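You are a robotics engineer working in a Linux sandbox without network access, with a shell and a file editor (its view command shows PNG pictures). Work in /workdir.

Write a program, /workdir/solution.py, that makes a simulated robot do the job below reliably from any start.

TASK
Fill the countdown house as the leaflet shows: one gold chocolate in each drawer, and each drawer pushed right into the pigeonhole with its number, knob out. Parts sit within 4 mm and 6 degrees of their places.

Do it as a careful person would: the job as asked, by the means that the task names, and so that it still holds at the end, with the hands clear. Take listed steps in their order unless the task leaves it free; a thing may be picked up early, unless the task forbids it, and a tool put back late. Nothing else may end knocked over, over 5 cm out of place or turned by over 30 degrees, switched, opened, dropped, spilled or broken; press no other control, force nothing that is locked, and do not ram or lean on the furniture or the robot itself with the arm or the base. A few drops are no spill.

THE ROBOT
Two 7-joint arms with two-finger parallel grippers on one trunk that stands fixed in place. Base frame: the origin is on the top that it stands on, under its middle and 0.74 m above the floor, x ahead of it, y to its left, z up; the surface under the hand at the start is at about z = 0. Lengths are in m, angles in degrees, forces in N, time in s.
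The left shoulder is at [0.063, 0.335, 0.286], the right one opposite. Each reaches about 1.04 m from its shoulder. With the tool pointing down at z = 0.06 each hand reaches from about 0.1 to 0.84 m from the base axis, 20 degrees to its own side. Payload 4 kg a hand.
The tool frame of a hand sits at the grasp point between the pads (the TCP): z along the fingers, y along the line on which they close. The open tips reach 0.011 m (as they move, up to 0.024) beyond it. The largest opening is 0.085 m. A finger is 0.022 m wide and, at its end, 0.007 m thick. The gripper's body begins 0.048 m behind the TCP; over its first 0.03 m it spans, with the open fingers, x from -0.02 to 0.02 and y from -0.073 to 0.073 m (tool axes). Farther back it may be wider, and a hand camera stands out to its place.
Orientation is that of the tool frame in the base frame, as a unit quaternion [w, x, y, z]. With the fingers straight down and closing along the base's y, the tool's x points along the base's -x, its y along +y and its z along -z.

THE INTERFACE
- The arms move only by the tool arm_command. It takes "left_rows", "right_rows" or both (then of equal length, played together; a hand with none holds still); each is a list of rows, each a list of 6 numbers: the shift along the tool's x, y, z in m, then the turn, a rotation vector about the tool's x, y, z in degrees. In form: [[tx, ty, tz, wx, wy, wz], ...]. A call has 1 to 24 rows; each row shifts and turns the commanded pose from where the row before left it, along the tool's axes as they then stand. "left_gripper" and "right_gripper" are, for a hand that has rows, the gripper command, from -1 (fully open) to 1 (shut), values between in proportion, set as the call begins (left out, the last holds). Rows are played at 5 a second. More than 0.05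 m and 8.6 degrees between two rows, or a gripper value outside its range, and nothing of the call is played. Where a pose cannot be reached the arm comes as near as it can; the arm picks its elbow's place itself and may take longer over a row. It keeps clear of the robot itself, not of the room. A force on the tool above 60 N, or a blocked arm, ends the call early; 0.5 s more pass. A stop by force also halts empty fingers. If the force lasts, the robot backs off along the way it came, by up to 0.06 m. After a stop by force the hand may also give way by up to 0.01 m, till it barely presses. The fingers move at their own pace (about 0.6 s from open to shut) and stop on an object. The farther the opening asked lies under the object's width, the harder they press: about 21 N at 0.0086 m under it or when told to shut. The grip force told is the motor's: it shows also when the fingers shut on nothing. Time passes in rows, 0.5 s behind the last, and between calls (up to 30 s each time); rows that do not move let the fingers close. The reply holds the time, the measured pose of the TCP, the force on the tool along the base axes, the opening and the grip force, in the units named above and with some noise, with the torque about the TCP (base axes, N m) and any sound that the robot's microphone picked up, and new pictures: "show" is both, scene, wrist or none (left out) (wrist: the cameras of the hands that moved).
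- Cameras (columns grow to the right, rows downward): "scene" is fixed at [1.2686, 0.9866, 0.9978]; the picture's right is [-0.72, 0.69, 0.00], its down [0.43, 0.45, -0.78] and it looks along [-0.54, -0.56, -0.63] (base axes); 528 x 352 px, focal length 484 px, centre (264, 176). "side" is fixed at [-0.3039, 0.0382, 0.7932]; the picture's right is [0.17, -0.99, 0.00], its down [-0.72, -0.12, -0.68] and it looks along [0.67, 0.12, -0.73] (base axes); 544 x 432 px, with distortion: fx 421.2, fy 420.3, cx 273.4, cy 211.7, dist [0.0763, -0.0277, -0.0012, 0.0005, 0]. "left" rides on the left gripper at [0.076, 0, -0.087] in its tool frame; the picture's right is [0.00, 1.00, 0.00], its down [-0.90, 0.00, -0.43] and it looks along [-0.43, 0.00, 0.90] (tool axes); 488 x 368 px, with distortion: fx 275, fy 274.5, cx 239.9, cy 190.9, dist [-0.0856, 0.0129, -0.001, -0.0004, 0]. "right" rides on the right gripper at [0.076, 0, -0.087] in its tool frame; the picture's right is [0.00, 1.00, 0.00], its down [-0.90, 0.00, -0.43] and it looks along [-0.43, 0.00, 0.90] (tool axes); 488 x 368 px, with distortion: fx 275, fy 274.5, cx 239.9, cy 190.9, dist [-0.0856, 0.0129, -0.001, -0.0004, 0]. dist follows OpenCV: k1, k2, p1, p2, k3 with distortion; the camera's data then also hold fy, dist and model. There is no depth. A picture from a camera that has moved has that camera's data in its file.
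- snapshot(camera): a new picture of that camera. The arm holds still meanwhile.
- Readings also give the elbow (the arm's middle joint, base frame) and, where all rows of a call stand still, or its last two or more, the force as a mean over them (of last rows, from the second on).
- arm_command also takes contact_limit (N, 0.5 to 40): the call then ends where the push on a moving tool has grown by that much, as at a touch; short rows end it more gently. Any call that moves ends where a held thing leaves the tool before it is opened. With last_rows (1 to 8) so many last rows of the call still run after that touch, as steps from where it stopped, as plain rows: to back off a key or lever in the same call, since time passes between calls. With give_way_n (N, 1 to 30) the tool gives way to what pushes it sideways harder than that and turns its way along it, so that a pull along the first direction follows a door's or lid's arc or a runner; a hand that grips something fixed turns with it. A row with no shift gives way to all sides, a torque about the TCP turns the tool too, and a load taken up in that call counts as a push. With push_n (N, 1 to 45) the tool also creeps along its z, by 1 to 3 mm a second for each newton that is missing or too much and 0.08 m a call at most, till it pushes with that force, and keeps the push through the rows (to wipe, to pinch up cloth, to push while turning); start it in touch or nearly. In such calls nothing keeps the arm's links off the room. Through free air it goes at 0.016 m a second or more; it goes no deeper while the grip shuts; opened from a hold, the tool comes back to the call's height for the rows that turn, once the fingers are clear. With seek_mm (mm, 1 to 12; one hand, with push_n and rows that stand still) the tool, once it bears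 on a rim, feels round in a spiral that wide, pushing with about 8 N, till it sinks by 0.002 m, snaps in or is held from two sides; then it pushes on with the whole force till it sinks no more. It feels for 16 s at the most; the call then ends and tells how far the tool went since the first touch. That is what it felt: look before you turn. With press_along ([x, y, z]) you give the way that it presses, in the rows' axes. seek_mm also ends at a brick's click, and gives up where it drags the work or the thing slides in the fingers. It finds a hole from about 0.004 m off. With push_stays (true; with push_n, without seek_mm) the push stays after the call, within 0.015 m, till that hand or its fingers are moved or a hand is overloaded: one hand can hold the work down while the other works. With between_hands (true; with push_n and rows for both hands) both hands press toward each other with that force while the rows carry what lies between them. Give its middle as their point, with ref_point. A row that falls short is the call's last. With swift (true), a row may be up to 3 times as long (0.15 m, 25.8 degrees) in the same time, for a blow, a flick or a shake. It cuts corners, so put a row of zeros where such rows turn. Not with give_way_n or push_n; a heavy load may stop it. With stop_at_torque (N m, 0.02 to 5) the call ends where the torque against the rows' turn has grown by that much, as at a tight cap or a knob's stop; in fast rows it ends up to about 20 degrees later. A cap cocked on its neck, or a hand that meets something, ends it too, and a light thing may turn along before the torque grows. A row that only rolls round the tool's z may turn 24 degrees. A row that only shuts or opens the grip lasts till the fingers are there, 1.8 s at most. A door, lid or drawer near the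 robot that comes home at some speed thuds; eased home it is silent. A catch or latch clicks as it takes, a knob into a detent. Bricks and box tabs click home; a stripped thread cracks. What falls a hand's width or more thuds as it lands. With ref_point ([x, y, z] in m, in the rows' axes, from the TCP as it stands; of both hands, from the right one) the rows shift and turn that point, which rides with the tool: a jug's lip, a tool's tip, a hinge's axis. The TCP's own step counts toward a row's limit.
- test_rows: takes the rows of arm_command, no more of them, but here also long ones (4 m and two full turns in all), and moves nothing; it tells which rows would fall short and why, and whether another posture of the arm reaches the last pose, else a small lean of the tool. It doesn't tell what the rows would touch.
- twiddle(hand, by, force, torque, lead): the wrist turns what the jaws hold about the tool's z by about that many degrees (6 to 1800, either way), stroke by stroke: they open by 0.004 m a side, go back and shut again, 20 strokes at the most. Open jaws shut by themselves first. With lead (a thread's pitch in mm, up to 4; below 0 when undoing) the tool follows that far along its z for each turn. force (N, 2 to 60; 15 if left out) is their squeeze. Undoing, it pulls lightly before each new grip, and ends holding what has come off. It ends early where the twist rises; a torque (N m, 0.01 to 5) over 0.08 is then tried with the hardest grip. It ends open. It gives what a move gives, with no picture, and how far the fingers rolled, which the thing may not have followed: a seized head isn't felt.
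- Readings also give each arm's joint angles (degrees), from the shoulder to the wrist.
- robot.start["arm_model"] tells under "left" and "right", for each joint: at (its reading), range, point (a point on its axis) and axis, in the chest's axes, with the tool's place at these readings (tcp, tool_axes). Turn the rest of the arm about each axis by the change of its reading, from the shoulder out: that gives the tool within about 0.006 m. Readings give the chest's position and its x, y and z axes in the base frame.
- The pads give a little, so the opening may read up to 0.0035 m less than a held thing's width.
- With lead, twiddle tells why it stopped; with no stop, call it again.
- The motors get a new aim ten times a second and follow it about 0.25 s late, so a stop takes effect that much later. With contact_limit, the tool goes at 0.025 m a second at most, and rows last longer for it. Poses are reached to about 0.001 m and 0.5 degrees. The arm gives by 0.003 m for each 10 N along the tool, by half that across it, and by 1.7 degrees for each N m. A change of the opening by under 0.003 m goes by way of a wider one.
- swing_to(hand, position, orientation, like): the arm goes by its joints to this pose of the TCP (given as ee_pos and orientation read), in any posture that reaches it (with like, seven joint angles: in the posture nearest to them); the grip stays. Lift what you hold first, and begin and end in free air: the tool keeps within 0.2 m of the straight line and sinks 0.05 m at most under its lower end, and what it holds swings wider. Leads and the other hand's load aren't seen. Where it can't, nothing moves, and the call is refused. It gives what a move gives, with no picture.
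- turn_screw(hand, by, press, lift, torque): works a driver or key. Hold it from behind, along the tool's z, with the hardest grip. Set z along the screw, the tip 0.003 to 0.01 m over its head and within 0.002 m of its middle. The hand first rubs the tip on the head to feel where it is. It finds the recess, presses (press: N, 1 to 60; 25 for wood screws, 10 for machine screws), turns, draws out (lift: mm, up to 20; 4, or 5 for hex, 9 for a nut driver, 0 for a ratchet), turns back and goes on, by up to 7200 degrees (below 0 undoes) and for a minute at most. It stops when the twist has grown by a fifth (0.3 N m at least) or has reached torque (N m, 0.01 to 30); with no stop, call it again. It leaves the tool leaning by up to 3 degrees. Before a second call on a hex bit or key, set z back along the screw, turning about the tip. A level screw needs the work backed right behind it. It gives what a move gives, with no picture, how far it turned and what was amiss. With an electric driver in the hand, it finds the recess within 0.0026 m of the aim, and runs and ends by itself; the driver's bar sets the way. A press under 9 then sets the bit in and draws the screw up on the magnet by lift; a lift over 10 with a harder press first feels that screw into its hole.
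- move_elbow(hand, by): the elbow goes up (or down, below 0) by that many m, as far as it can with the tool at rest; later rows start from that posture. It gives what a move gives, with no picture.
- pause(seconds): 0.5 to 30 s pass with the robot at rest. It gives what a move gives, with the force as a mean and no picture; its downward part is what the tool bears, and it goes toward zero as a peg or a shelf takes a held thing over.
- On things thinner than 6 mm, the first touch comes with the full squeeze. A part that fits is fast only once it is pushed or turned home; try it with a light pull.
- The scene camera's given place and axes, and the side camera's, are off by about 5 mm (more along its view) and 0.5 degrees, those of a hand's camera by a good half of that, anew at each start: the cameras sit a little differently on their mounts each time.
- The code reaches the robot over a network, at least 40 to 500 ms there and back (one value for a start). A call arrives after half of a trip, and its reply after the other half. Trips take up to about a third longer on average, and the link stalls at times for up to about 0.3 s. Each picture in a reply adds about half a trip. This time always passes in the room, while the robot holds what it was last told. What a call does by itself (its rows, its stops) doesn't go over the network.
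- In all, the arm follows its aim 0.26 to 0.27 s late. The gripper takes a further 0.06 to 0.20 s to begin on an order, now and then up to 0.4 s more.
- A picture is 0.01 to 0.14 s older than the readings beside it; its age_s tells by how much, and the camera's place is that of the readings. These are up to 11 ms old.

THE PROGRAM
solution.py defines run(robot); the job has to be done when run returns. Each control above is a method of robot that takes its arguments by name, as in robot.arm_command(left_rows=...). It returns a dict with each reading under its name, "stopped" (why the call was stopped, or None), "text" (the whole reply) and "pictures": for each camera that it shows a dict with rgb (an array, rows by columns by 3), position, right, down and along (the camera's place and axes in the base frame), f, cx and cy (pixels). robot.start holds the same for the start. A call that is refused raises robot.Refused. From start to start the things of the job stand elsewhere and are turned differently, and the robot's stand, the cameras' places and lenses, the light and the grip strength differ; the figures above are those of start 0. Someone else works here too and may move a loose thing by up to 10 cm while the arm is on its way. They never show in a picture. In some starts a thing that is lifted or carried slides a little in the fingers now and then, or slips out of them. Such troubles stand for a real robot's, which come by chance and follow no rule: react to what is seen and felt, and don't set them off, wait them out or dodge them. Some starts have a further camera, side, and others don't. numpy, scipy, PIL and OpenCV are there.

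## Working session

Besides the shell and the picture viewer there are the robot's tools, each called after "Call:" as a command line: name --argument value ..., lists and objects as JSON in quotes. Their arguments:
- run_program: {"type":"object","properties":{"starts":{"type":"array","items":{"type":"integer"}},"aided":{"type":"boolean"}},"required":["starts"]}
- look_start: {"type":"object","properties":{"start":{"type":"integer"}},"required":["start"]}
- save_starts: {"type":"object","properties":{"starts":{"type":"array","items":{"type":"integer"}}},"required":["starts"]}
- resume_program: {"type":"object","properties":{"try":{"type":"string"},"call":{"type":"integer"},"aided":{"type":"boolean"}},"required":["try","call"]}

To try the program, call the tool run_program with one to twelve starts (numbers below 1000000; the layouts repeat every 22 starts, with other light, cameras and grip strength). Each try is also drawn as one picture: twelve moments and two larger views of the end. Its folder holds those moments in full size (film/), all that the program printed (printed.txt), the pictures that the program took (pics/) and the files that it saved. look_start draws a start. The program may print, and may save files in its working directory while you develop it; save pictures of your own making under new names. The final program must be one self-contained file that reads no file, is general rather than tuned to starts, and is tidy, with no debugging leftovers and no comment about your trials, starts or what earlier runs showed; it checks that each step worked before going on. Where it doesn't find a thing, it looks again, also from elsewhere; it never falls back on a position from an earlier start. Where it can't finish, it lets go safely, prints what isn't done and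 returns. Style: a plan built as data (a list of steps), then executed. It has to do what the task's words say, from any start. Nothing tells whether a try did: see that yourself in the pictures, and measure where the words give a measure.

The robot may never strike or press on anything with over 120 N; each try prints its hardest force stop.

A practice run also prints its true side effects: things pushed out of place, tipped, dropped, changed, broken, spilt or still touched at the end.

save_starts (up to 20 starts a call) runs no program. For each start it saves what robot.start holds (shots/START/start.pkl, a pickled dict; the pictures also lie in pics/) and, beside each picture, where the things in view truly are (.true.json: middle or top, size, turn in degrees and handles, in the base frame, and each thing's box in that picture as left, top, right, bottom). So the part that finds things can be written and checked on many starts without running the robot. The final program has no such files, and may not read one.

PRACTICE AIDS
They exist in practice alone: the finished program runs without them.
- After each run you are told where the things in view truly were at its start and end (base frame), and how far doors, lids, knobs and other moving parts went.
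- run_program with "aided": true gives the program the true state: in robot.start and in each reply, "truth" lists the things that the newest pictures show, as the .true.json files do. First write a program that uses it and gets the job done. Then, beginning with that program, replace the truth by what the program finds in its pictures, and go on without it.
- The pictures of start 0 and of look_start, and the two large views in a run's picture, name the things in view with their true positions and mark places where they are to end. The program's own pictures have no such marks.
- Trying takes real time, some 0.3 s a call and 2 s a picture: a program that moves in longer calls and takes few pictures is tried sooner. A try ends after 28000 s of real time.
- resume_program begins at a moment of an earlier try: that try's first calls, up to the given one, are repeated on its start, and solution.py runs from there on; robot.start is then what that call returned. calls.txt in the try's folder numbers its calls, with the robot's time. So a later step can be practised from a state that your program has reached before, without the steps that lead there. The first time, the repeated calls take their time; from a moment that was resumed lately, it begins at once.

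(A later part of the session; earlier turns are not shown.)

```bash
cd /workdir; cat src/p4_world.py src/p5_arms.py
```

```text
# ---------------------------------------------------------------- what is known of the table

TABLE = boxes(((-2000, 2000), (-2000, 2000), (-500, 0)))
CELL, CELLS, CORNER = 0.01, (130, 170), np.array([-0.2, -0.85, 0])
CELL_PLACES = CORNER + CELL * np.argwhere(np.ones(CELLS + (1,)))
CENTRED = 2.8 * MM          # how far from the middle of its drawer a chocolate may be left
SHIFTED = 3.4 * MM          # and how far from there it may slide while the drawer is carried


class Setback(Exception):
    """A step did not work out; it is tried anew after another look."""


class Impasse(Setback):
    """No way is found to do a step as things stand; it waits till something has been moved."""


class Known(dict):
    """What is known of each thing; to need what isn't known is a setback."""

    def __missing__(self, name):
        raise Setback(f"{name} has been lost from sight")


def shape_of(name):
    return SHAPES[name.split()[0]]


def upright(pose):
    return pose[2, 2] > 0.9999 and pose[2, 3] < 5 * MM


class World:
    """Where the things were last seen, and which parts of the table are bare."""

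    def __init__(self):
        self.poses = Known()        # of the things that stand on the table
        self.blur = {}              # how far off each of these poses may be
        self.filled = Known()       # the contents of each filled drawer
        self.staged = {}            # where each drawer was found to have room to be worked at
        self.housed = {}            # how many millimetres each drawer in the house stands out
        self.lost = {}              # about where each thing is that has been lost from sight
        self.fallen = set()         # the drawers that may not be standing upright
        self.mishap = False         # whether anything has fallen, so that chocolates may lie tipped
        self.tipped = {}            # whether the chocolate in a drawer was felt to lie so
        self.numbers = itertools.count()
        self.top = np.zeros(CELLS, bool)        # where the table's top has ever shown
        self.bare = np.zeros(CELLS, bool)       # where it showed when last looked at

    def chocolates(self):
        return [name for name in self.poses if name.startswith("chocolate")]

    def good_chocolates(self):
        return [name for name in self.chocolates() if upright(self.poses[name])]

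    def off_centre(self, colour):
        """The chocolate's offset from the middle of its drawer, in the drawer's axes."""
        return (self.filled[colour].pose - CHOCOLATE_PLACE)[:3, 3]

    def suspect(self, colour):
        """Whether the chocolate in a drawer isn't known to be upright."""
        return self.tipped.get(colour, self.mishap and colour not in self.housed)

    def centred(self, colour):
        return (colour in self.filled and not self.suspect(colour)
                and np.linalg.norm(self.off_centre(colour)) <= CENTRED)

    def forget(self, name):
        if name in self.poses:
            self.lost[name] = apply(self.poses.pop(name), shape_of(name).middle)

    def forget_contents(self, colour):
        self.filled.pop(colour, None)
        self.tipped.pop(colour, None)

    def note_fall(self, name, place):
        """Doubt all that was known of a thing that has come down somewhere about a place."""
        self.forget_contents(name)
        self.housed.pop(name, None)
        self.fallen.add(name)
        self.lost[name], self.mishap = place * (1, 1, 0), True

    @contextmanager
    def supposing(self, name, pose):
        poses = self.poses
        self.poses = Known({**poses, name: pose})
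        yield
        self.poses = poses

    def hole(self, colour):
        return self.poses["house"] @ pigeonhole(colour)

    def solids(self, *spared):
        poses = dict(self.poses)
        if "house" in poses:
            poses.update({colour: in_hole(self.hole(colour), out) for colour, out in self.housed.items()})
        return sum((shape_of(name).blocks.at(pose) for name, pose in poses.items()
                    if name not in spared), NOTHING)

    def is_bare(self, points):
        cells = np.rint((points - CORNER)[:, :2] / CELL).astype(int)
        return self.bare[tuple(np.clip(cells, 0, np.subtract(CELLS, 1)).T)].all()

    def over_table(self, pose):
        """Whether a thing is at this table, and not among the things of a neighbouring one."""
        return (np.linalg.norm(CELL_PLACES[self.top.ravel()] - pose[:3, 3], axis=1) < 0.09).sum() >= 8

    def blur_of(self, view, pose):
        return max(view.doubt, 1 / view.scale(pose[:3, 3]))

    def note(self, name, pose, blur):
        """Take a pose unless a sharper picture has shown the thing at that same place."""
        if name in self.poses and blur > 1.5 * self.blur[name]:
            if np.linalg.norm(apply(pose - self.poses[name], shape_of(name).middle)) < 3 * blur + 3 * MM:
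                return
        self.poses[name], self.blur[name] = pose, blur

    def glimpses(self, view, colour):
        """Places where a picture shows enough of a drawer's colour for it to be there."""
        hiders = view.hiders + self.solids(colour)
        return [place for place in view.blobs(colour, DRAWER.middle[2], 0.0008, 0.008)
                if not hiders.hide(place, view.eye)[0] and self.over_table(shift(*place))]

    def observe(self, view, hiders=NOTHING, held=None):
        cells = np.flatnonzero(view.shows(CELL_PLACES))
        table = view.read(view.paint("table"), view.project(CELL_PLACES[cells])) > 0
        self.top.flat[cells[table]] = True
        for name in ("house", "leaflet") + COLOURS:
            if name not in self.housed and name != held:
                self.follow(view, name, hiders + self.solids(name))
        for colour in COLOURS:
            if colour in self.poses and upright(self.poses[colour]):
                self.follow_contents(view, colour, hiders + self.solids(colour))
        self.follow_chocolates(view, hiders + self.solids(*self.chocolates()))
        if not view.doubt:
            seen = ~(hiders + self.solids()).grown(0.004).hide(CELL_PLACES[cells], view.eye)
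            self.bare.flat[cells[seen]] = table[seen]

    def follow(self, view, name, hiders):
        """Bring a thing's pose up to date, or forget it where its place is seen to be empty."""
        known, share = self.poses.get(name), 0
        if known is not None:
            share = Sighting(view, SHAPES[name], known, 1.5, hiders).share
            blur = self.blur_of(view, known)
            if not upright(known):
                if share > 0.4 and blur < 0.8 * MM:
                    find = find_lying(view, name, known, hiders)
                    self.note(name, find.pose if find.holds(0.5, 0.4) else known, blur)
                return
        if share >= 0.6:
            turns = (0,)
            if blur < 0.8 * self.blur[name] and self.blur[name] > (1 if name in COLOURS else 4) * MM:
                turns = (0, 90, 180, 270) if name in COLOURS else (0, 180)
            find = find_again(view, name, known, hiders, turns)
            if find.holds(0.55, 0.55):
                return self.note(name, find.pose, blur)
        if name in COLOURS:
            find = find_drawer(view, name, hiders)
        else:
            find = find_landmark(view, name, hiders) if known is None or share > 0.8 else None
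        if find and self.over_table(find.pose) and (known is None or share > 0.8 or find.support > 0.75):
            self.note(name, find.pose, self.blur_of(view, find.pose))
        elif share > 0.8 and not view.doubt:
            self.forget(name)

    def follow_contents(self, view, colour, hiders):
        pose = self.poses[colour]
        if self.blur_of(view, pose) < 1.3 * MM and Find(view, SHAPES[colour], pose, hiders).holds(0.5):
            contents = Contents(view, pose, hiders)
            if contents.full and contents.doubt < 1.5 * self.filled.get(colour, contents).doubt:
                self.filled[colour] = contents
            elif contents.empty:
                self.forget_contents(colour)

    def follow_chocolates(self, view, hiders):
        unseen = self.chocolates()
        for pose in filter(self.over_table, find_chocolates(view, hiders)):
            same = [name for name in unseen if apart(pose, self.poses[name])[0] < 0.021]
            name, *doubles = same or [f"chocolate {next(self.numbers)}"]
            unseen = [other for other in unseen if other not in same]
            for double in doubles:
                self.forget(double)
            self.note(name, pose, self.blur_of(view, pose))
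        for name in unseen if not view.doubt else ():
            find = Find(view, CHOCOLATE, self.poses[name], hiders)
            if find.share > 0.9 and find.paint < 0.4:
                self.forget(name)


# ---------------------------------------------------------------- the arms

SAFE_HEIGHT = 0.34          # of the tool point, for a swing above all things
JOINT_MARGINS = 9, 5        # what is kept clear of the joints' limits, as a rule and at need
LINK_MARGINS = 0.015, 0.007     # and round the arm's links
STRAIGHT = 13               # the bend at which an elbow counts as stretched out
WRIST = 0.31                # from the wrist's middle to the tool point
MAST = rod((0, 0, 0), (-0.16, 0, 1.0), 0.03) + boxes(((-60, 70), (-75, 75), (0, 130)))


def pointing(azimuth, tilt=0.0):
    """The tool with its camera toward an azimuth and its fingers tilted that way from down."""
    return turn(z=azimuth) @ turn(x=180) @ turn(y=tilt)


def looking(target, azimuth, tilt, distance):
    """The tool pose that has a target in the middle of the picture's part above the fingers."""
    spot = apply(CAMERA, unit(np.array([0, -0.25, 1])) * distance)
    return shift(*target) @ pointing(azimuth, tilt) @ shift(*-spot)


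@dataclass
class Leg:
    """A stretch of the tool's way, and what the hand and its load must keep clear of on it."""

    poses: list
    opening: float
    obstacles: Blocks
    margin: float = 2 * MM
    load: Blocks = NOTHING

    def gap(self):
        steps = self.poses[:1] + between(self.poses, 0.015)
        hand = fingers(self.opening) + HAND_BODY.grown(5 * MM)
        return min(hand.at(steps).gap(self.obstacles + TABLE),
                   self.load.at(steps).gap(self.obstacles)) - self.margin


class Arm:
    """The model of an arm, to try out moves before they are made."""

    def __init__(self, start, side):
        model = start["arm_model"][side]
        chest = shift(*start["chest position"])
        chest[:3, :3] = np.transpose(start["chest axes"])
        self.zero, self.range = np.array(model["at"]), np.array(model["range"], float)
        self.range[3, 0] = STRAIGHT
        self.points = apply(chest, model["point"])
        self.axes = unit(np.array(model["axis"]) @ chest[:3, :3].T)
        self.tool = chest @ shift(*model["tcp"])
        self.tool[:3, :3] = chest[:3, :3] @ Rotation.from_matrix(
            np.transpose(model["tool_axes"])).as_matrix()
        self.twists = np.zeros((7, 4, 4))
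        self.twists[:, :3, :3] = np.cross(np.eye(3), self.axes[:, None])
        self.twists[:, :3, 3] = np.cross(self.points, self.axes)
        self.shoulder, elbow, wrist = self.points[[1, 3, 5]]
        upper, fore = unit(elbow - self.shoulder), unit(wrist - elbow)
        self.rods = {2: rod(self.shoulder + 0.095 * upper, elbow + 0.05 * upper, 0.047),
                     4: rod(elbow, wrist + 0.04 * fore, 0.045),
                     5: rod(wrist, apply(self.tool, (0, 0, -0.17)), 0.042)}
        self.column = post(48, 330).at(shift(*self.points[0, :2]))
        self.span = np.linalg.norm(np.diff(self.points[[1, 3, 5]], axis=0), axis=1)
        self.margin, self.clearance = JOINT_MARGINS[0], LINK_MARGINS[0]
        self.set_park(0)

    def set_park(self, azimuth):
        """Where the hand waits, high above the table, and the posture for that."""
        self.park = on_table(*self.shoulder[:2], azimuth) @ shift(0.34 + abs(azimuth) * 0.002, 0, 0.45)
        self.park = self.park @ pointing(0)
        self.parked = next(self.postures(self.park))

    def frames(self, posture):
        """How each link has moved from where the model shows it."""
        angles = np.radians(posture - self.zero)[:, None, None]
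        turns = (np.eye(4) + self.twists * np.sin(angles)
                 + self.twists @ self.twists * (1 - np.cos(angles)))
        return np.array(list(itertools.accumulate(turns, np.matmul)))

    def links(self, postures):
        frames = np.array([self.frames(posture) for posture in postures])
        return sum((link.at(frames[:, joint]) for joint, link in self.rods.items()), NOTHING)

    def body(self, posture):
        hand = (HAND_BODY + fingers(0.085)).at(self.frames(posture)[6] @ self.tool)
        return self.links([posture]) + hand

    def reach(self, pose, posture, swivel=None):
        """The posture for a pose that is nearest to the given one; `swivel` sets the elbow aside."""
        aside = unit(np.cross(UP, apply(pose, (0, 0, -WRIST)) - self.shoulder))
        for _ in range(40):
            frames = self.frames(posture)
            tool = frames[6] @ self.tool
            axes = (frames[:, :3, :3] @ self.axes[..., None])[..., 0]
            points = (frames[:, :3, :3] @ self.points[..., None])[..., 0] + frames[:, :3, 3]
            twist = cv2.Rodrigues(pose[:3, :3] @ tool[:3, :3].T)[0][:, 0]
            error = np.r_[pose[:3, 3] - tool[:3, 3], 0.3 * twist]
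            slopes = np.c_[np.cross(axes, tool[:3, 3] - points), 0.3 * axes].T
            if swivel is not None:
                error = np.r_[error, swivel - (points[3] - self.shoulder) @ aside]
                lever = np.cross(axes, points[3] - points) @ aside
                slopes = np.vstack([slopes, lever * (np.arange(7) < 3)])
            if np.linalg.norm(error) < 0.5 * MM:
                return posture
            change = np.degrees(slopes.T @ np.linalg.solve(
                slopes @ slopes.T + 3e-4 * np.eye(len(error)), error))
            posture = posture + change * min(1, 25 / np.abs(change).max())
        return None

    def allows(self, posture, margin=None):
        margin = self.margin if margin is None else margin
        return posture is not None and ((self.range[:, 0] + margin < posture).all()
                                        and (posture < self.range[:, 1] - margin).all())

    def postures(self, pose):
        """Postures with the elbow up that reach a pose, the plainest first."""
        wrist = apply(pose, (0, 0, -WRIST)) - self.shoulder
        bend = (wrist @ wrist - self.span @ self.span) / (2 * self.span.prod())
        if not np.cos(np.radians(self.range[3, 1] - self.margin)) < bend < 1:
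            return
        azimuth = azimuth_of(wrist) - azimuth_of(np.cross(self.axes[1], UP))
        seed = np.array([wrap(self.zero[0] + azimuth * self.axes[0, 2]), 25, 0, 80, 0, 70, 0])
        for flip in (False, True):
            for swivel in (0, 0.07, -0.07, 0.14, -0.14, 0.21, -0.21):
                posture = self.reach(pose, seed, swivel)
                if posture is not None and flip:
                    other = posture * (1, 1, 1, 1, 1, -1, 1) + (0, 0, 0, 0, 180, 0, 180)
                    posture = self.reach(pose, other, swivel)
                if posture is not None and self.allows(wrap(posture)):
                    yield wrap(posture)

    def follow(self, poses, posture, obstacles, margin=None):
        """Whether the arm gets through these poses, within its joints' ranges and clear of things."""
        path = [posture]
        for pose in between(poses):
            path.append(self.reach(pose, path[-1]))
            if not self.allows(path[-1], margin) or np.abs(path[-1] - path[-2]).max() > 25:
                return False
        upper = self.rods[2].at([inverse(frames[6] @ self.tool) @ frames[2]
                                 for frames in map(self.frames, path)])
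        return self.links(path).gap(obstacles + TABLE) > self.clearance and upper.gap(HAND_BODY) > 0.01

    def aloft(self, pose):
        """The pose set upright, raised above all things and at a distance that suits the arm."""
        top = turn(*unit(np.cross(UP, pose[:3, 2])) * tilt_of(-pose[:3, 2])) @ pose
        outward = (apply(pose, (0, 0, -WRIST)) - self.shoulder) * (1, 1, 0)
        top[:3, 3] = self.shoulder + unit(outward) * np.clip(np.linalg.norm(outward), 0.27, 0.55)
        top[2, 3] = SAFE_HEIGHT
        return top


class Hand:
    """Commands and readings of one hand. `reading` is shared with the other hand."""

    def __init__(self, robot, reading, side):
        self.robot, self.reading, self.side = robot, reading, side
        self.arm = Arm(robot.start, side)
        self.mount = None           # of its camera, once that is calibrated
        self.carry = None           # what it is carrying
        self.trail = []             # the poses it has gone through with that

    @property
    def pose(self):
        w, x, y, z = self.reading[f"{self.side}_orientation"]
        pose = shift(*self.reading[f"{self.side}_ee_pos"])
        pose[:3, :3] = Rotation.from_quat([x, y, z, w]).as_matrix()
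        return pose

    @property
    def posture(self):
        return np.array(self.reading[f"{self.side}_joint angles"], float)

    @property
    def opening(self):
        return self.reading[f"{self.side}_opening"]

    @property
    def squeeze(self):
        return self.reading[f"{self.side}_grip_force"]

    def holds(self, grip):
        return -0.004 < self.opening - grip.width < 0.003 and self.squeeze > 2

    def call(self, control, **arguments):
        try:
            self.reading.update(control(**arguments))
        except self.robot.Refused as refusal:
            raise Setback(f"a move was refused: {refusal}") from None
        return self.reading.get("stopped")

    def play(self, rows, opening=None, touch=None, press=None):
        """Play rows, and two still ones to let the arm settle."""
        arguments = {f"{self.side}_rows": rows + [[0.0] * 6] * 2, "contact_limit": touch, "push_n": press}
        if opening is not None:
            arguments[f"{self.side}_gripper"] = float(np.clip(1 - opening / 0.0425, -1, 1))
        return self.call(self.robot.arm_command,
                         **{name: value for name, value in arguments.items() if value is not None})

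    def grip(self, opening):
        self.play([], opening)

    def glide(self, poses, stride=0.04, **manner):
        """Go through poses on straight lines; tells why the move stopped early, if it did."""
        steps = [self.pose] + between([self.pose] + poses, stride, np.clip(300 * stride, 3, 8))
        rows = [np.r_[(inverse(a) @ b)[:3, 3], turn_between(a, b)].tolist()
                for a, b in zip(steps, steps[1:])]
        for first in range(0, len(rows), 22):
            if stopped := self.play(rows[first:first + 22], **manner):
                self.trail += steps[:np.argmin([apart(step, self.pose)[0] for step in steps])]
                return stopped
        self.trail += steps
        return None

    def move(self, *poses, **manner):
        self.arrived(poses[-1], self.glide(list(poses), **manner))

    def swing(self, pose, posture):
        """Swing by the joints; the robot may need more than one go to find a way."""
        x, y, z, w = Rotation.from_matrix(pose[:3, :3]).as_quat().tolist()
        for _ in range(3):
            with suppress(self.robot.Refused):
                self.reading.update(self.robot.swing_to(
                    hand=self.side, position=pose[:3, 3].tolist(), orientation=[w, x, y, z],
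                    like=posture.tolist()))
                return self.arrived(pose, self.reading["stopped"])
        raise Setback(f"the {self.side} arm finds no way to swing")

    def arrived(self, pose, stopped):
        distance, angle = apart(self.pose, pose)
        if stopped or distance > 10 * MM or angle > 3:
            raise Setback(stopped.split(";")[0] if stopped else f"the {self.side} hand fell short")

    def view(self):
        self.call(self.robot.snapshot, camera=self.side)
        return View(self.reading["pictures"][self.side],
                    np.eye(4) if self.mount is None else self.mount, self.opening)
```

```bash
cd /workdir; cat src/p6_station.py; cat src/p9_run.py
```

```text
# ---------------------------------------------------------------- the robot at its table

class Station:
    """The two hands and what they know: looking around, and getting to places safely."""

    def __init__(self, robot):
        self.robot, self.world = robot, World()
        reading = dict(robot.start)
        self.hands = [Hand(robot, reading, side) for side in HANDS]
        self.busy = None            # the hand that moved last

    def other(self, hand):
        return self.hands[hand is self.hands[0]]

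    def backward(self):
        """The way toward the wall that the house and the leaflet turn their backs on."""
        return unit(sum((pose[:3, 1] for name, pose in self.world.poses.items()
                         if name in ("house", "leaflet")), np.zeros(3)))

    def choose_parks(self):
        """Let each hand wait away from the other where the room is open on its side."""
        for hand, limits in zip(self.hands, ((0, 70), (-70, 0))):
            hand.arm.set_park(np.clip(azimuth_of(-self.backward()), *limits))

    def fixtures(self, hand):
        """What a hand must avoid besides the things: the robot itself and the room behind them."""
        idle, back = self.other(hand).arm, self.backward()
        blocks = MAST + hand.arm.column + idle.column + idle.body(idle.parked).grown(0.015)
        if back.any():
            limit = max(arm.shoulder @ back for arm in (hand.arm, idle)) + 0.16
            frame = shift(*back * limit) @ turn(z=azimuth_of(back))
            blocks += boxes(((0, 500), (-1500, 1500), (0, 1500)), frame=frame)
        return blocks

    def room(self, hand, *spared):
        return self.world.solids(*spared) + self.fixtures(hand)

    def posture_through(self, hand, legs, room):
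        """A posture at the first pose of these legs from which the arm gets through all of them."""
        poses = [pose for leg in legs for pose in leg.poses]
        return next((posture for posture in hand.arm.postures(poses[0])
                     if hand.arm.follow(poses, posture, room)), None)

    def hands_for(self, place):
        return sorted(self.hands, key=lambda hand: np.linalg.norm(hand.arm.shoulder - place))

    def robot_blocks(self, *spared):
        return sum((hand.arm.column + (NOTHING if hand in spared else hand.arm.body(hand.posture))
                    for hand in self.hands), MAST)

    def rise(self, hand):
        """Draw a hand out from among the things, by the way with the most room that the arm can go."""
        room, untried = self.room(hand), list(range(5))
        while hand.pose[2, 3] < SAFE_HEIGHT - 0.02:
            pose = hand.pose
            inward = shift(*unit((hand.arm.shoulder - pose[:3, 3]) * (1, 1, 0)) * 0.04)
            ways = [[pose, clear, hand.arm.aloft(clear)] for clear in (
                pose, pose @ shift(z=-0.04), raised(pose, 0.05), raised(pose, 0.15),
                inward @ raised(pose, 0.06))]

            def merit(index):
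                gap = Leg(between(ways[index], 0.015)[1:], hand.opening, room).gap()
                return gap > 0, hand.arm.follow(ways[index], hand.posture, NOTHING, 0), round(gap, 2)

            if not untried:
                raise Setback(f"the {hand.side} hand can't be drawn clear")
            untried.remove(best := max(untried, key=merit))
            hand.glide(ways[best][1:])

    def park(self, hand):
        if apart(hand.pose, hand.arm.park)[0] > 0.01:
            self.rise(hand)
            hand.swing(hand.arm.park, hand.arm.parked)

    def swing(self, hand, pose, posture):
        self.park(self.other(hand))
        self.rise(hand)
        self.busy = hand
        hand.swing(pose, posture)

    def look(self, hand, held=None, load=NOTHING):
        view = hand.view()
        view.hiders = self.robot_blocks(hand) + load
        self.world.observe(view, view.hiders, held)
        return view

    def visit(self, hand, poses):
        """Take a picture from the first of these poses that the hand can get to."""
        room = self.room(hand)
        for pose in poses:
            top = hand.arm.aloft(pose) if pose[2, 3] < SAFE_HEIGHT else pose
            leg = Leg([top, pose], hand.opening, room, 0.025)
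            posture = self.posture_through(hand, [leg], room) if leg.gap() >= 0 else None
            if posture is not None:
                self.swing(hand, top, posture)
                if top is not pose:
                    hand.move(pose)
                return self.look(hand)
        return None

    def look_at(self, target, distance=0.45, aside=0):
        """Look down on a place with the nearer hand."""
        for hand in self.hands_for(target):
            ahead = azimuth_of(target - hand.arm.shoulder) + aside
            view = self.visit(hand, (looking(target, ahead + angle, tilt, distance)
                                     for angle in (0, 40, -40) for tilt in (12, 25, 0, -15, 38)))
            if view:
                return view
        return None

    def look_about(self, target):
        """Close pictures of a place from up to three sides, past the house and the leaflet."""
        screens, views = self.world.solids(*COLOURS, *self.world.chocolates()), []
        for hand in self.hands_for(target):
            for azimuth in azimuth_of(target - hand.arm.shoulder) + np.array([0, 120, 240]):
                poses = (looking(target, azimuth + angle, tilt, 0.22)
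                         for tilt in (38, 22, 5, -15) for angle in (0, 30, -30, 55, -55))
                if view := self.visit(hand, (pose for pose in poses
                                             if not screens.hide(target, (pose @ CAMERA)[:3, 3])[0])):
                    views.append(view)
            if len(views) > 1:
                break
        return views

    def sightings(self, hand, target, distance, azimuths):
        """Look at a place from several sides; which things each picture shows, and where."""
        world, seen = self.world, []
        for azimuth in azimuths:
            known = dict(world.poses)
            view = self.visit(hand, (looking(target, azimuth + angle, tilt, distance)
                                     for angle in (0, 25, -25, 45) for tilt in (15, 30, 0, -15)))
            for name, pose in {**known, **world.poses}.items() if view else ():
                hiders = view.hiders + world.solids(name)
                if name in COLOURS + ("house",) and Find(view, SHAPES[name], pose, hiders).share > 0.5:
                    find = find_unplaced(view, SHAPES[name], find_again(view, name, pose, hiders).pose, hiders)
                    if find.holds(0.65, 0.5):
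                        seen.append((view, name, find.pose, hiders))
        return seen

    def calibrate(self, hand):
        """Find where a hand's camera sits, from pictures of the same things from all round and close by."""
        house, shoulder = self.world.poses["house"], hand.arm.shoulder
        target = apply(house, (0, -0.1, 0.05))
        outward = (target - shoulder) * (1, 1, 0)
        target = target - unit(outward) * max(np.linalg.norm(outward) - 0.46, 0)
        seen = self.sightings(hand, target, 0.36, yaw_of(house) + np.array([90, 0, 270, 180]))
        if len({id(view) for view, *_ in seen}) < 2:
            raise Setback(f"too little was seen to calibrate the {hand.side} camera")
        hand.mount = calibrate(seen)
        drawers = [apply(pose, DRAWER.middle) for name, pose in self.world.poses.items() if name in COLOURS]
        if drawers:
            target = min(drawers, key=lambda middle: np.linalg.norm(middle - shoulder))
            azimuths = azimuth_of(target - shoulder) + np.array([0, 120])
            hand.mount = calibrate(seen + self.sightings(hand, target, 0.2, azimuths))


# ---------------------------------------------------------------- the plan

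@dataclass(frozen=True)
class Step:
    aim: str
    act: Callable
    done: Callable
    tries: int = 8
    vital: bool = True      # whether the later steps for its subject depend on it
    subject: tuple = ()


DRAWER_STEPS = [
    Step("find the {} drawer and have it upright", Job.find_drawer, Job.has_drawer, tries=16),
    Step("find an upright chocolate for the {} drawer", Job.find_chocolate, Job.has_chocolate),
    Step("have the {} drawer at hand", Job.bring, Job.is_handy, tries=24),
    Step("put a chocolate into the {} drawer", Job.fill, Job.is_filled, tries=12),
    Step("have no tipped chocolate in the {} drawer", Job.take_out, Job.is_untipped, vital=False),
    Step("have the chocolate upright in the middle of the {} drawer", Job.centre, Job.is_centred,
         tries=12, vital=False),
    Step("slide the {} drawer into its pigeonhole", Job.slide_in, Job.is_housed),
    Step("push the {} drawer right in", Job.push_home, Job.is_flush),
]
PLAN = [Step("find the things and calibrate the cameras", Job.survey, Job.is_surveyed)]
PLAN += [replace(step, aim=step.aim.format(colour), subject=(colour,))
         for colour in COLOURS for step in DRAWER_STEPS]
PLAN += [Step("look the house over", Job.inspect, Job.is_inspected, tries=2, vital=False)]


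def run(robot):
    """Work at the first step that isn't done and has tries left; drawers at an impasse come last."""
    job, tries, impasses = Job(robot), Counter(), Counter()

    def open_steps():
        return [step for step in PLAN if not step.done(job, *step.subject)]

    def next_step():
        blocked, stuck = set(), {step.subject for (step, _), count in impasses.items() if count >= 2}
        for step in sorted(open_steps(), key=lambda step: (step is PLAN[-1], step.subject in stuck)):
            if (tries[step] < step.tries and impasses[step, job.carries] < 2
                    and not blocked & {(), step.subject}):
                return step
            if step.vital:
                blocked.add(step.subject)
        return None

    for step in iter(next_step, None):
        tries[step] += 1
        job.attempt = None
        try:
            _log('STEP', step.aim)
            step.act(job, *step.subject)
        except Setback as setback:
            print(f"Setback in the step to {step.aim}: {setback}")
            _log('SETBACK', setback)
            impasses[step, job.carries] += isinstance(setback, Impasse)
            with suppress(Setback):
                job.recover()
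    for hand in job.hands:
        with suppress(Setback):
            job.park(hand)
    for step in open_steps():
        print(f"Not done: {step.aim}")
```

```bash
cd /workdir; cat src/p7_plans.py
```

```text
# ---------------------------------------------------------------- carrying things

@dataclass
class Grip:
    """A hold on a thing: the tool's pose in the thing's frame, and the opening there."""

    tool: np.ndarray
    width: float
    play: float             # how much wider the fingers come
    squeeze: float          # how much narrower they are told to shut
    slack: float            # how much wider they draw back
    cost: float = 0.0

    @classmethod
    def at(cls, tips, attitude, width, *rest):
        return cls(shift(*tips) @ attitude @ shift(z=-fingertip(width)), width, *rest)

    def approach(self, pose):
        """The tool's poses on its way to a thing: to look, close by, and round it."""
        grasp = pose @ self.tool
        hover = grasp @ shift(z=-0.062)
        return [raised(hover, max(0, 0.092 - hover[2, 3])), grasp @ shift(z=-0.028), grasp]


@dataclass
class Carry:
    """How a hand takes a thing to a goal. `ending` leads from a pose for a look to that goal."""

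    hand: Hand
    name: str
    grip: Grip
    ending: list
    height: float = 0.0
    aside: tuple = (0, 0, 0)        # how it is drawn away from what it stands against
    detour: tuple = (0, 0, 0)
    posture: np.ndarray = None
    start: np.ndarray = None

    def way(self, start):
        lifted, lead = shift(*self.aside) @ raised(start, self.height), self.ending[0]
        over = raised(lead, self.height - shape_of(self.name).lowest(lead))
        return [lifted, shift(*self.detour) @ blend(lifted, over, 0.5), over, lead]

    @property
    def kind(self):
        return self.name, self.hand.side, tuple(self.grip.tool.round(1).flat)


# Heights of a carry, and detours away from the house's front.
CARRY_WAYS = [(0.02, 0), (0.02, 0.06), (0.02, -0.05), (0.02, 0.12), (0.056, 0), (0.056, 0.08),
              (0.056, -0.06), (0.056, 0.16), (0.1, 0), (0.1, 0.16), (0.16, 0), (0.28, 0)]
# Holds on the knob for sliding a drawer in: the camera's side, the hand's tilt, its roll round the
# knob, and how many millimetres the drawer still stands out where the hand would meet the house.
SLIDES = [(90, tilt, roll, out) for roll in (0, 12, -12, 20, -20)
          for tilt, out in ((55, 0), (47, 0), (41, 12), (35, 20))]
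STRAINED_SLIDES = [(270, -25, 0, 10), (270, -20, 0, 20), (270, -17, 0, 26)]
TIPPING = 22                # millimetres out of its pigeonhole from which a drawer may droop
# How far the hand leans, away from its camera and toward it, when it sets a tipped thing down.
RIGHTING_TILTS = [(-25, 55), (-15, 40), (0, 15)]
TOPPLING = 40               # the tilt from which a thing surely falls back upright
FILL_TILTS = (0, 14, -14, 26, -26)
PATIENCE = 200              # seconds of computing for one plan
PROBE = 12 * MM             # the opening that tells by touch whether a chocolate is upright
RELEASE = 13.5 * MM         # how high above a drawer's floor the fingertips let a chocolate go


def at_knob(azimuth, tilt, roll, reach, sink):
    """Fingertips whose foremost edge is so far before the drawer and lowest edge so far under the knob's axis."""
    slant, axis = np.radians(abs(tilt)), shift(z=15 * MM) @ turn(y=roll)
    tips = np.array([0, -reach - 11 * np.cos(slant), 11 * np.sin(slant) - sink]) * MM
    return apply(axis, tips), turn(y=roll) @ pointing(azimuth, tilt)


def knob_grip(azimuth, tilt, roll):
    tips, attitude = at_knob(azimuth, tilt, roll, 1, 10 - abs(roll) / 6)
    return Grip.at(tips, attitude, KNOB_WIDTH, (20 - abs(roll) / 2) * MM, 0.014, 0.008)


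def knob_push(azimuth, tilt, roll):
    """Shut fingers with their leading edge on the end of the knob."""
    tips, attitude = at_knob(azimuth, tilt, roll, 18, 4 + 19 * np.sin(np.radians(abs(tilt))))
    return Grip.at(tips, attitude, 0.0, 0.0, 0.0, 0.0)


def drawer_grips():
    """Holds from above: across the drawer, along it, or on one of its walls."""
    holds = [((0, y, 20), 90, DRAWER_WIDTH, abs(y - 28) / 10) for y in (28, 18, 39)]
    holds += [((0, 28.5, 26), 0, DRAWER_LENGTH, 1.5), ((0, 55.5, 25), 0, 0.003, 5)]
    holds += [((x, 28.5, 25), 90, 0.003, 4) for x in (-23.5, 23.5)]
    for (tips, azimuth, width, cost), flip, tilt in itertools.product(
            holds, (0, 180), (0, 18, -18, 33, -33)):
        yield Grip.at(np.multiply(tips, MM), pointing(azimuth + flip, tilt), width, 0.011, 0.009,
                      0.008, cost + abs(tilt) / 15)


def chocolate_grip(attitude, tips=(0, 0, 7 * MM)):
    """A light hold: a firm one would crack the chocolate."""
    return Grip.at(tips, attitude, 0.0227, 0.017, 0.0032, 0.0)


def dome_grip(offset, side, tilt, widest):
    """Fingertips astride a chocolate that lies so far from its place, in the frame of that place."""
    room = INSIDE - 14 * MM - np.abs(offset[:2])
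    axis = room.argmax()
    width = np.clip(2 * room[axis], 0, widest)
    limits = INSIDE - 12 * MM
    limits[axis] -= 2 * MM + width / 2
    tips = np.r_[np.clip(offset[:2], -limits, limits), CHOCOLATE.height_at(width)]
    return Grip.at(tips, pointing(side + 90 * (axis == 0), tilt), width, 0, 0, 0)


def righting_grips(name):
    """Holds from all round on a tipped thing, each with the hand's azimuth and tilt that go with it."""
    every_way = range(-165, 181, 15)
    if name not in COLOURS:
        for azimuth, tilt, past in itertools.product((90, 270), every_way, (3 * MM, MM)):
            attitude = pointing(azimuth, tilt)
            yield chocolate_grip(attitude, UP * 7 * MM + attitude[:3, 2] * past), azimuth, tilt
        return
    holds = [(shift(*DRAWER.middle), 90, every_way, DRAWER_WIDTH),
             (shift(*DRAWER.middle), 0, every_way, DRAWER_LENGTH)]
    holds += [(nudge((0, 37, 18.5, 0, side, 0)), 90, range(-30, 61, 15), DRAWER_HEIGHT) for side in (90, -90)]
    for frame, azimuth, tilts, width in holds:
        for flip, tilt in itertools.product((0, 180), tilts):
            tool = frame @ pointing(azimuth + flip, tilt) @ shift(z=-fingertip(width))
            grips = [Grip(tool @ shift(z=-short * MM), width, 0.013, 0.009, 0.013, short / 10)
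                     for short in (2, 8, 13)]
            for grip in [grip for grip in grips
                         if fingers(width + 0.006).at(grip.tool).gap(DRAWER.blocks) > 0.002][:2]:
                yield grip, azimuth + flip, tilt


def descent(goal, grip, high):
    """The way down to a goal, from a pose where the camera sees it past the fingers."""
    back = -unit((goal @ grip.tool)[:3, 0] * (1, 1, 0)) * 0.055
    return [shift(*back) @ raised(goal, high), raised(goal, high), goal]


class Planner(Station):
    """Chooses hands, holds and ways, by trying them out on the models."""

    def __init__(self, robot):
        super().__init__(robot)
        self.strained, self.failures, self.deadline = False, Counter(), np.inf

    def planned(self, plan, trouble):
        """What `plan` gives with the plain holds and ample joint margins, or else with any."""
        for self.strained, *margins in zip((False, True), JOINT_MARGINS, LINK_MARGINS):
            self.deadline = time.process_time() + PATIENCE / 2
            for hand in self.hands:
                hand.arm.margin, hand.arm.clearance = margins
            with suppress(TimeoutError):
                if (result := plan()) is not None:
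                    return result
        raise Impasse(trouble)

    @staticmethod
    def serves(hand, pose, grip, room):
        """Whether a hand can hold a thing at this pose at all."""
        return (Leg([pose @ grip.tool], grip.width, room, 0.5 * MM).gap() >= 0
                and next(hand.arm.postures(pose @ grip.tool), None) is not None)

    def rehearse(self, carry, start=None):
        """The carry with a way and a posture that do for all of it, or None."""
        if time.process_time() > self.deadline:
            raise TimeoutError
        hand, grip, blocks = carry.hand, carry.grip, shape_of(carry.name).blocks
        start = self.world.poses[carry.name] if start is None else start
        room, load = self.room(hand, carry.name), blocks.at(inverse(grip.tool))
        if not all(self.serves(hand, pose, grip, room) for pose in (start, carry.ending[-1])):
            return None
        approach, retreat = grip.approach(start), grip.approach(carry.ending[-1])[::-1]
        taking = [Leg([hand.arm.aloft(approach[0]), approach[0]], grip.width + grip.play, room, 0.008),
                  Leg(approach, grip.width + grip.play, room)]
        leaving = [Leg([pose @ grip.tool for pose in carry.ending], grip.width, room, 0),
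                   Leg(retreat + [hand.arm.aloft(retreat[-1])], grip.width + grip.slack, room, 0)]
        if any(leg.gap() < 0 for leg in taking[::-1] + leaving):
            return None
        house, lying = self.world.poses["house"], blocks.at(start)
        against = lying.gap(SHAPES["house"].blocks.at(house)) < 0.008
        aside = against * 0.02 * unit((start - house)[:3, 3] * (1, 1, 0))
        for height, detour in CARRY_WAYS:
            carry = replace(carry, height=height, aside=aside, detour=-detour * house[:3, 1])
            way = [pose @ grip.tool for pose in carry.way(start)]
            moving = [Leg([approach[-1], way[0]], grip.width, room, min(lying.gap(room), 0.5 * MM) - MM, load),
                      Leg(way, grip.width, room + TABLE, 0.007, load)]
            if all(leg.gap() >= 0 for leg in moving):
                carry.posture = self.posture_through(hand, taking + moving + leaving, room)
                return None if carry.posture is None else carry
        return None

    def first(self, carries, start=None):
        """The first of these carries that works near the table and hasn't kept failing, or else any."""
        others = []
        for carry in filter(None, (self.rehearse(carry, start) for carry in carries)):
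            if carry.height <= 0.1 and self.failures[carry.kind] < 2:
                return carry
            others.append(carry)
        return min(others, key=lambda carry: self.failures[carry.kind], default=None)

    def busy_first(self):
        return sorted(self.hands, key=lambda hand: hand is not self.busy)

    def slides(self, colour):
        hole = self.world.hole(colour)
        return [Carry(hand, colour, knob_grip(azimuth, tilt, roll),
                      [in_hole(hole, 68, 3.5), in_hole(hole, out, 1.5)])
                for azimuth, tilt, roll, out in SLIDES + self.strained * STRAINED_SLIDES
                for hand in self.hands_for(hole[:3, 3])]

    def first_touch(self, choices, spared):
        """The first (hand, hold, way) that works, with a posture if the hand has to swing there."""
        for hand, grip, way in choices:
            room = self.room(hand, spared)
            if (apart(hand.pose, way[0])[0] < 0.1
                    and Leg([hand.pose] + way, grip.width, room, -MM).gap() >= 0
                    and hand.arm.follow([hand.pose] + way, hand.posture, room)):
                return hand, grip, way, None
            leg = Leg([hand.arm.aloft(way[0])] + way, grip.width, room, -MM)
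            if leg.gap() >= 0 and (posture := self.posture_through(hand, [leg], room)) is not None:
                return hand, grip, way, posture
        return None

    def plan_push(self, colour):
        hole, out = self.world.hole(colour), self.world.housed[colour]
        places = [in_hole(hole, out + 25, 25), in_hole(hole, out + 10, -5 * (out > TIPPING)), hole]
        grips = [knob_push(*hold) for *hold, _ in SLIDES + STRAINED_SLIDES]
        return self.first_touch(
            ((hand, grip, [place @ grip.tool for place in places]) for hand in self.busy_first()
             for grip in sorted(grips, key=lambda grip: apart(hole @ grip.tool, hand.pose)[1])), colour)

    def plan_centring(self, colour):
        """Fingertips on the dome of a chocolate in its drawer, as far apart as the walls allow."""
        place, offset = self.world.poses[colour] @ CHOCOLATE_PLACE, self.world.off_centre(colour)
        widest, choices = PROBE if self.world.suspect(colour) else 0.018, []
        for tilt, hand in itertools.product(FILL_TILTS, self.busy_first()):
            grips = [dome_grip(offset, side, tilt, widest) for side in (0, 180)]
            choices += [(hand, grip, [pose @ grip.tool for pose in descent(place, grip, 0.042)])
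                        for grip in sorted(grips, key=lambda grip: apart(place @ grip.tool, hand.pose)[1])]
        return self.first_touch(choices, colour)

    def plan_emptying(self, colour):
        """A way for the fingers into the middle of a drawer, out again, and down to a bare place."""
        place, choices = self.world.poses[colour] @ CHOCOLATE_PLACE, []
        for tilt, spot, hand, side in itertools.product(
                FILL_TILTS[:3], self.bare_places("chocolate", place[:3, 3]), self.busy_first(), (0, 180)):
            grip = replace(chocolate_grip(pointing(side, tilt), UP * 11 * MM), squeeze=0.0047)
            goal = shift(*spot - place[:3, 3]) @ place
            way = descent(place, grip, 0.05) + [raised(place, 0.05), raised(goal, 0.053), goal]
            choices.append((hand, grip, [pose @ grip.tool for pose in way]))
        return self.first_touch(choices, colour)

    def plan_fill(self, colour, drawer):
        world, ways = self.world, []
        place, walls = shift(*(drawer @ CHOCOLATE_PLACE)[:3, 3]), DRAWER.blocks.at(drawer)
        with world.supposing(colour, drawer):
            for hand, tilt, side in itertools.product(self.hands, FILL_TILTS, (0, 180)):
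                grip = chocolate_grip(pointing(yaw_of(drawer) + side, tilt))
                goal = next(goal for goal in (raised(place, RELEASE + up * MM) for up in range(-7, 40))
                            if fingers(grip.width).at(goal @ grip.tool).gap(walls) > 0.8 * MM)
                ending = descent(goal, grip, 0.054 - goal[2, 3])
                if self.serves(hand, ending[-1], grip, self.room(hand)):
                    ways.append((hand, tilt, yaw_of(drawer) + side, ending))

            def cost(choice):
                name, spin, (hand, tilt, _, _) = choice
                return (abs(tilt) / 4 + abs(spin) / 40 + 8 * apart(world.poses[name], drawer)[0]
                        + 2 * (hand is not self.busy))

            choices = itertools.product(world.good_chocolates(), (0, 40, -40, 80, -80, 120, -120), ways)
            return self.first(Carry(hand, name, chocolate_grip(pointing(azimuth - spin, tilt)),
                                    [pose @ turn(z=spin) for pose in ending])
                              for name, spin, (hand, tilt, azimuth, ending) in sorted(choices, key=cost))

    def effort(self, colour, pose, slides):
        """How far and high things must be carried to fill a drawer that stands so and slide it in."""
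        world, slide = self.world, self.first(slides, pose)
        if slide:
            effort = apart(pose, world.hole(colour))[0] + 3 * slide.height
        else:
            effort = 1.5 if self.strained and not world.centred(colour) else np.inf
        if effort == np.inf or world.centred(colour):
            return effort
        if colour in world.filled:
            with world.supposing(colour, pose):
                return effort + (self.plan_centring(colour) is None)
        fill = self.plan_fill(colour, pose)
        return effort + 3 * fill.height if fill else np.inf

    def spots(self, name):
        """Bare places in front of the house, the handiest for a drawer first."""
        house, hole = self.world.poses["house"], pigeonhole(name) if name in COLOURS else np.eye(4)
        spots = itertools.product(np.arange(-0.3, 0.31, 0.03), np.arange(-0.17, -0.38, -0.02),
                                  (0, 35, -35, 70, -70))
        others = self.world.solids(name)
        for spot in sorted(spots, key=lambda spot: np.hypot(spot[0] - hole[0, 3], spot[1] + 0.2)
                           + abs(spot[2]) * MM):
            pose = house @ on_table(*spot)
            if (self.world.is_bare(grid(range(-35, 36, 10), range(-35, 76, 10), (0,), pose))
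                    and DRAWER.blocks.at(pose).gap(others) > 0.025):
                yield pose

    def bare_places(self, name, near):
        """A few bare places, well apart, the nearest to a point first."""
        places = []
        for place in sorted((apply(spot, DRAWER.middle) * (1, 1, 0) for spot in self.spots(name)),
                            key=lambda place: np.linalg.norm(place - near)):
            if len(places) < 5 and all(np.linalg.norm(place - other) > 0.08 for other in places):
                places.append(place)
        return places

    def plan_staging(self, colour, fetched):
        """A carry that takes a drawer to where the rest takes less effort; False if it may stay."""
        start = self.world.poses[colour]
        slides = [carry for carry in self.slides(colour) if all(
            self.serves(carry.hand, pose, carry.grip, self.room(carry.hand, colour))
            for pose in carry.ending)]
        effort = self.effort(colour, start, slides)
        if effort < (0.9 if fetched else 0.42):
            return False
        hole = self.world.hole(colour)
        goals = (pose for pose in itertools.islice(self.spots(colour), 200)
                 if apart(pose, hole)[0] < effort - 0.27 and self.effort(colour, pose, slides) < effort - 0.15)
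        goal = None
        for goal in itertools.islice(goals, 4):
            if carry := self.plan_fetch(colour, goal):
                return carry
        if effort < np.inf:
            return False
        if goal is not None:
            return self.plan_hop(colour, goal)
        if self.strained and colour not in self.world.filled:
            return self.plan_freeing(self.world.good_chocolates())
        return None

    def plan_freeing(self, names):
        """A carry that takes a chocolate, as it lies, out of a tight corner to a bare place."""
        places = [pose[:3, 3] for pose in itertools.islice(self.spots("chocolate"), 0, 120, 30)]

        def carries():
            for tilt, place, spin, name, azimuth, hand in itertools.product(
                    (0, 20, -20, 36, -36), places, (0, 70, -70), names, range(0, 360, 30), self.hands):
                start = self.world.poses[name]
                if np.linalg.norm(place - start[:3, 3]) > 0.05:
                    lying = CHOCOLATE.resting(inverse(levelled(start, CHOCOLATE.middle)) @ start)
                    goal = shift(*place) @ turn(z=spin) @ lying
                    grip = chocolate_grip(pointing(azimuth, tilt), UP * (7 + abs(tilt) / 12) * MM)
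                    yield Carry(hand, name, replace(grip, tool=inverse(lying) @ grip.tool),
                                [raised(goal, 0.02), goal])

        return self.first(carries())

    def plan_hop(self, colour, goal):
        """A carry that takes a drawer part of the way to a goal, for a new hold there."""
        start = self.world.poses[colour]
        nearer = [pose for pose in self.spots(colour) if apart(pose, goal)[0] < apart(start, goal)[0] - 0.1]
        nearer.sort(key=lambda pose: np.dot(apart(pose, start), (1, 0.002)))
        return next(filter(None, (self.plan_fetch(colour, pose) for pose in nearer[:24:3])), None)

    def plan_fetch(self, colour, goal):
        start, others = self.world.poses[colour], self.world.solids(colour)

        def cost(grip):
            gap = Leg(grip.approach(start)[1:], grip.width + grip.play, others).gap()
            return grip.cost + max(0, 0.005 - gap) / MM

        def ending(grip):
            low = descent(goal, grip, 0.02)
            return low if DRAWER.blocks.at(low).gap(others) > 0.01 else descent(goal, grip, 0.056)

        return self.first(Carry(hand, colour, grip, ending(grip))
                          for grip in sorted(drawer_grips(), key=cost)
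                          for hand in self.hands_for(start[:3, 3]))

    def plan_righting(self, name):
        """A carry that sets a tipped thing upright, or nearly so, or else where it has more room."""
        shape, start, others = shape_of(name), self.world.poses[name], self.world.solids(name)
        middle, choices = apply(start, shape.middle), []
        places, rooms = self.bare_places(name, middle), {hand: self.room(hand, name) for hand in self.hands}
        for (grip, azimuth, tilt), hand in itertools.product(righting_grips(name), self.hands):
            grasp = start @ grip.tool
            if tilt_of(-grasp[:3, 2]) > 60 or not self.serves(hand, start, grip, rooms[hand]):
                continue
            gap = Leg(grip.approach(start), grip.width + grip.play, rooms[hand]).gap()
            for lean in {np.clip(tilt, *limits) for limits in RIGHTING_TILTS} if gap >= 0 else ():
                rest = shape.resting(pointing(azimuth, lean) @ inverse(grip.tool))
                rest = raised(rest, max(0, 2 * MM - fingers(grip.width).at(rest @ grip.tool).corners()[..., 2].min()))
                left = tilt_of(rest[:3, 2])
                cost = (grip.cost + max(0, 0.004 - gap) / MM + left / 20 + 5 * (left > TOPPLING)
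                        + (abs(lean) + tilt_of(-grasp[:3, 2])) / 40)
                choices += [(cost + np.dot(apart(grasp, goal @ grip.tool), (6, 0.012)), hand, grip, goal)
                            for place in places for goal in all_round(place, shape.middle, 45, rest)]
        carry = self.first(Carry(hand, name, grip, [raised(goal, 0.02), goal])
                           for _, hand, grip, goal in sorted(choices, key=lambda choice: choice[0])
                           if shape.blocks.at(goal).gap(others) > 0.012)
        return carry if carry or name in COLOURS else self.plan_freeing([name])
```

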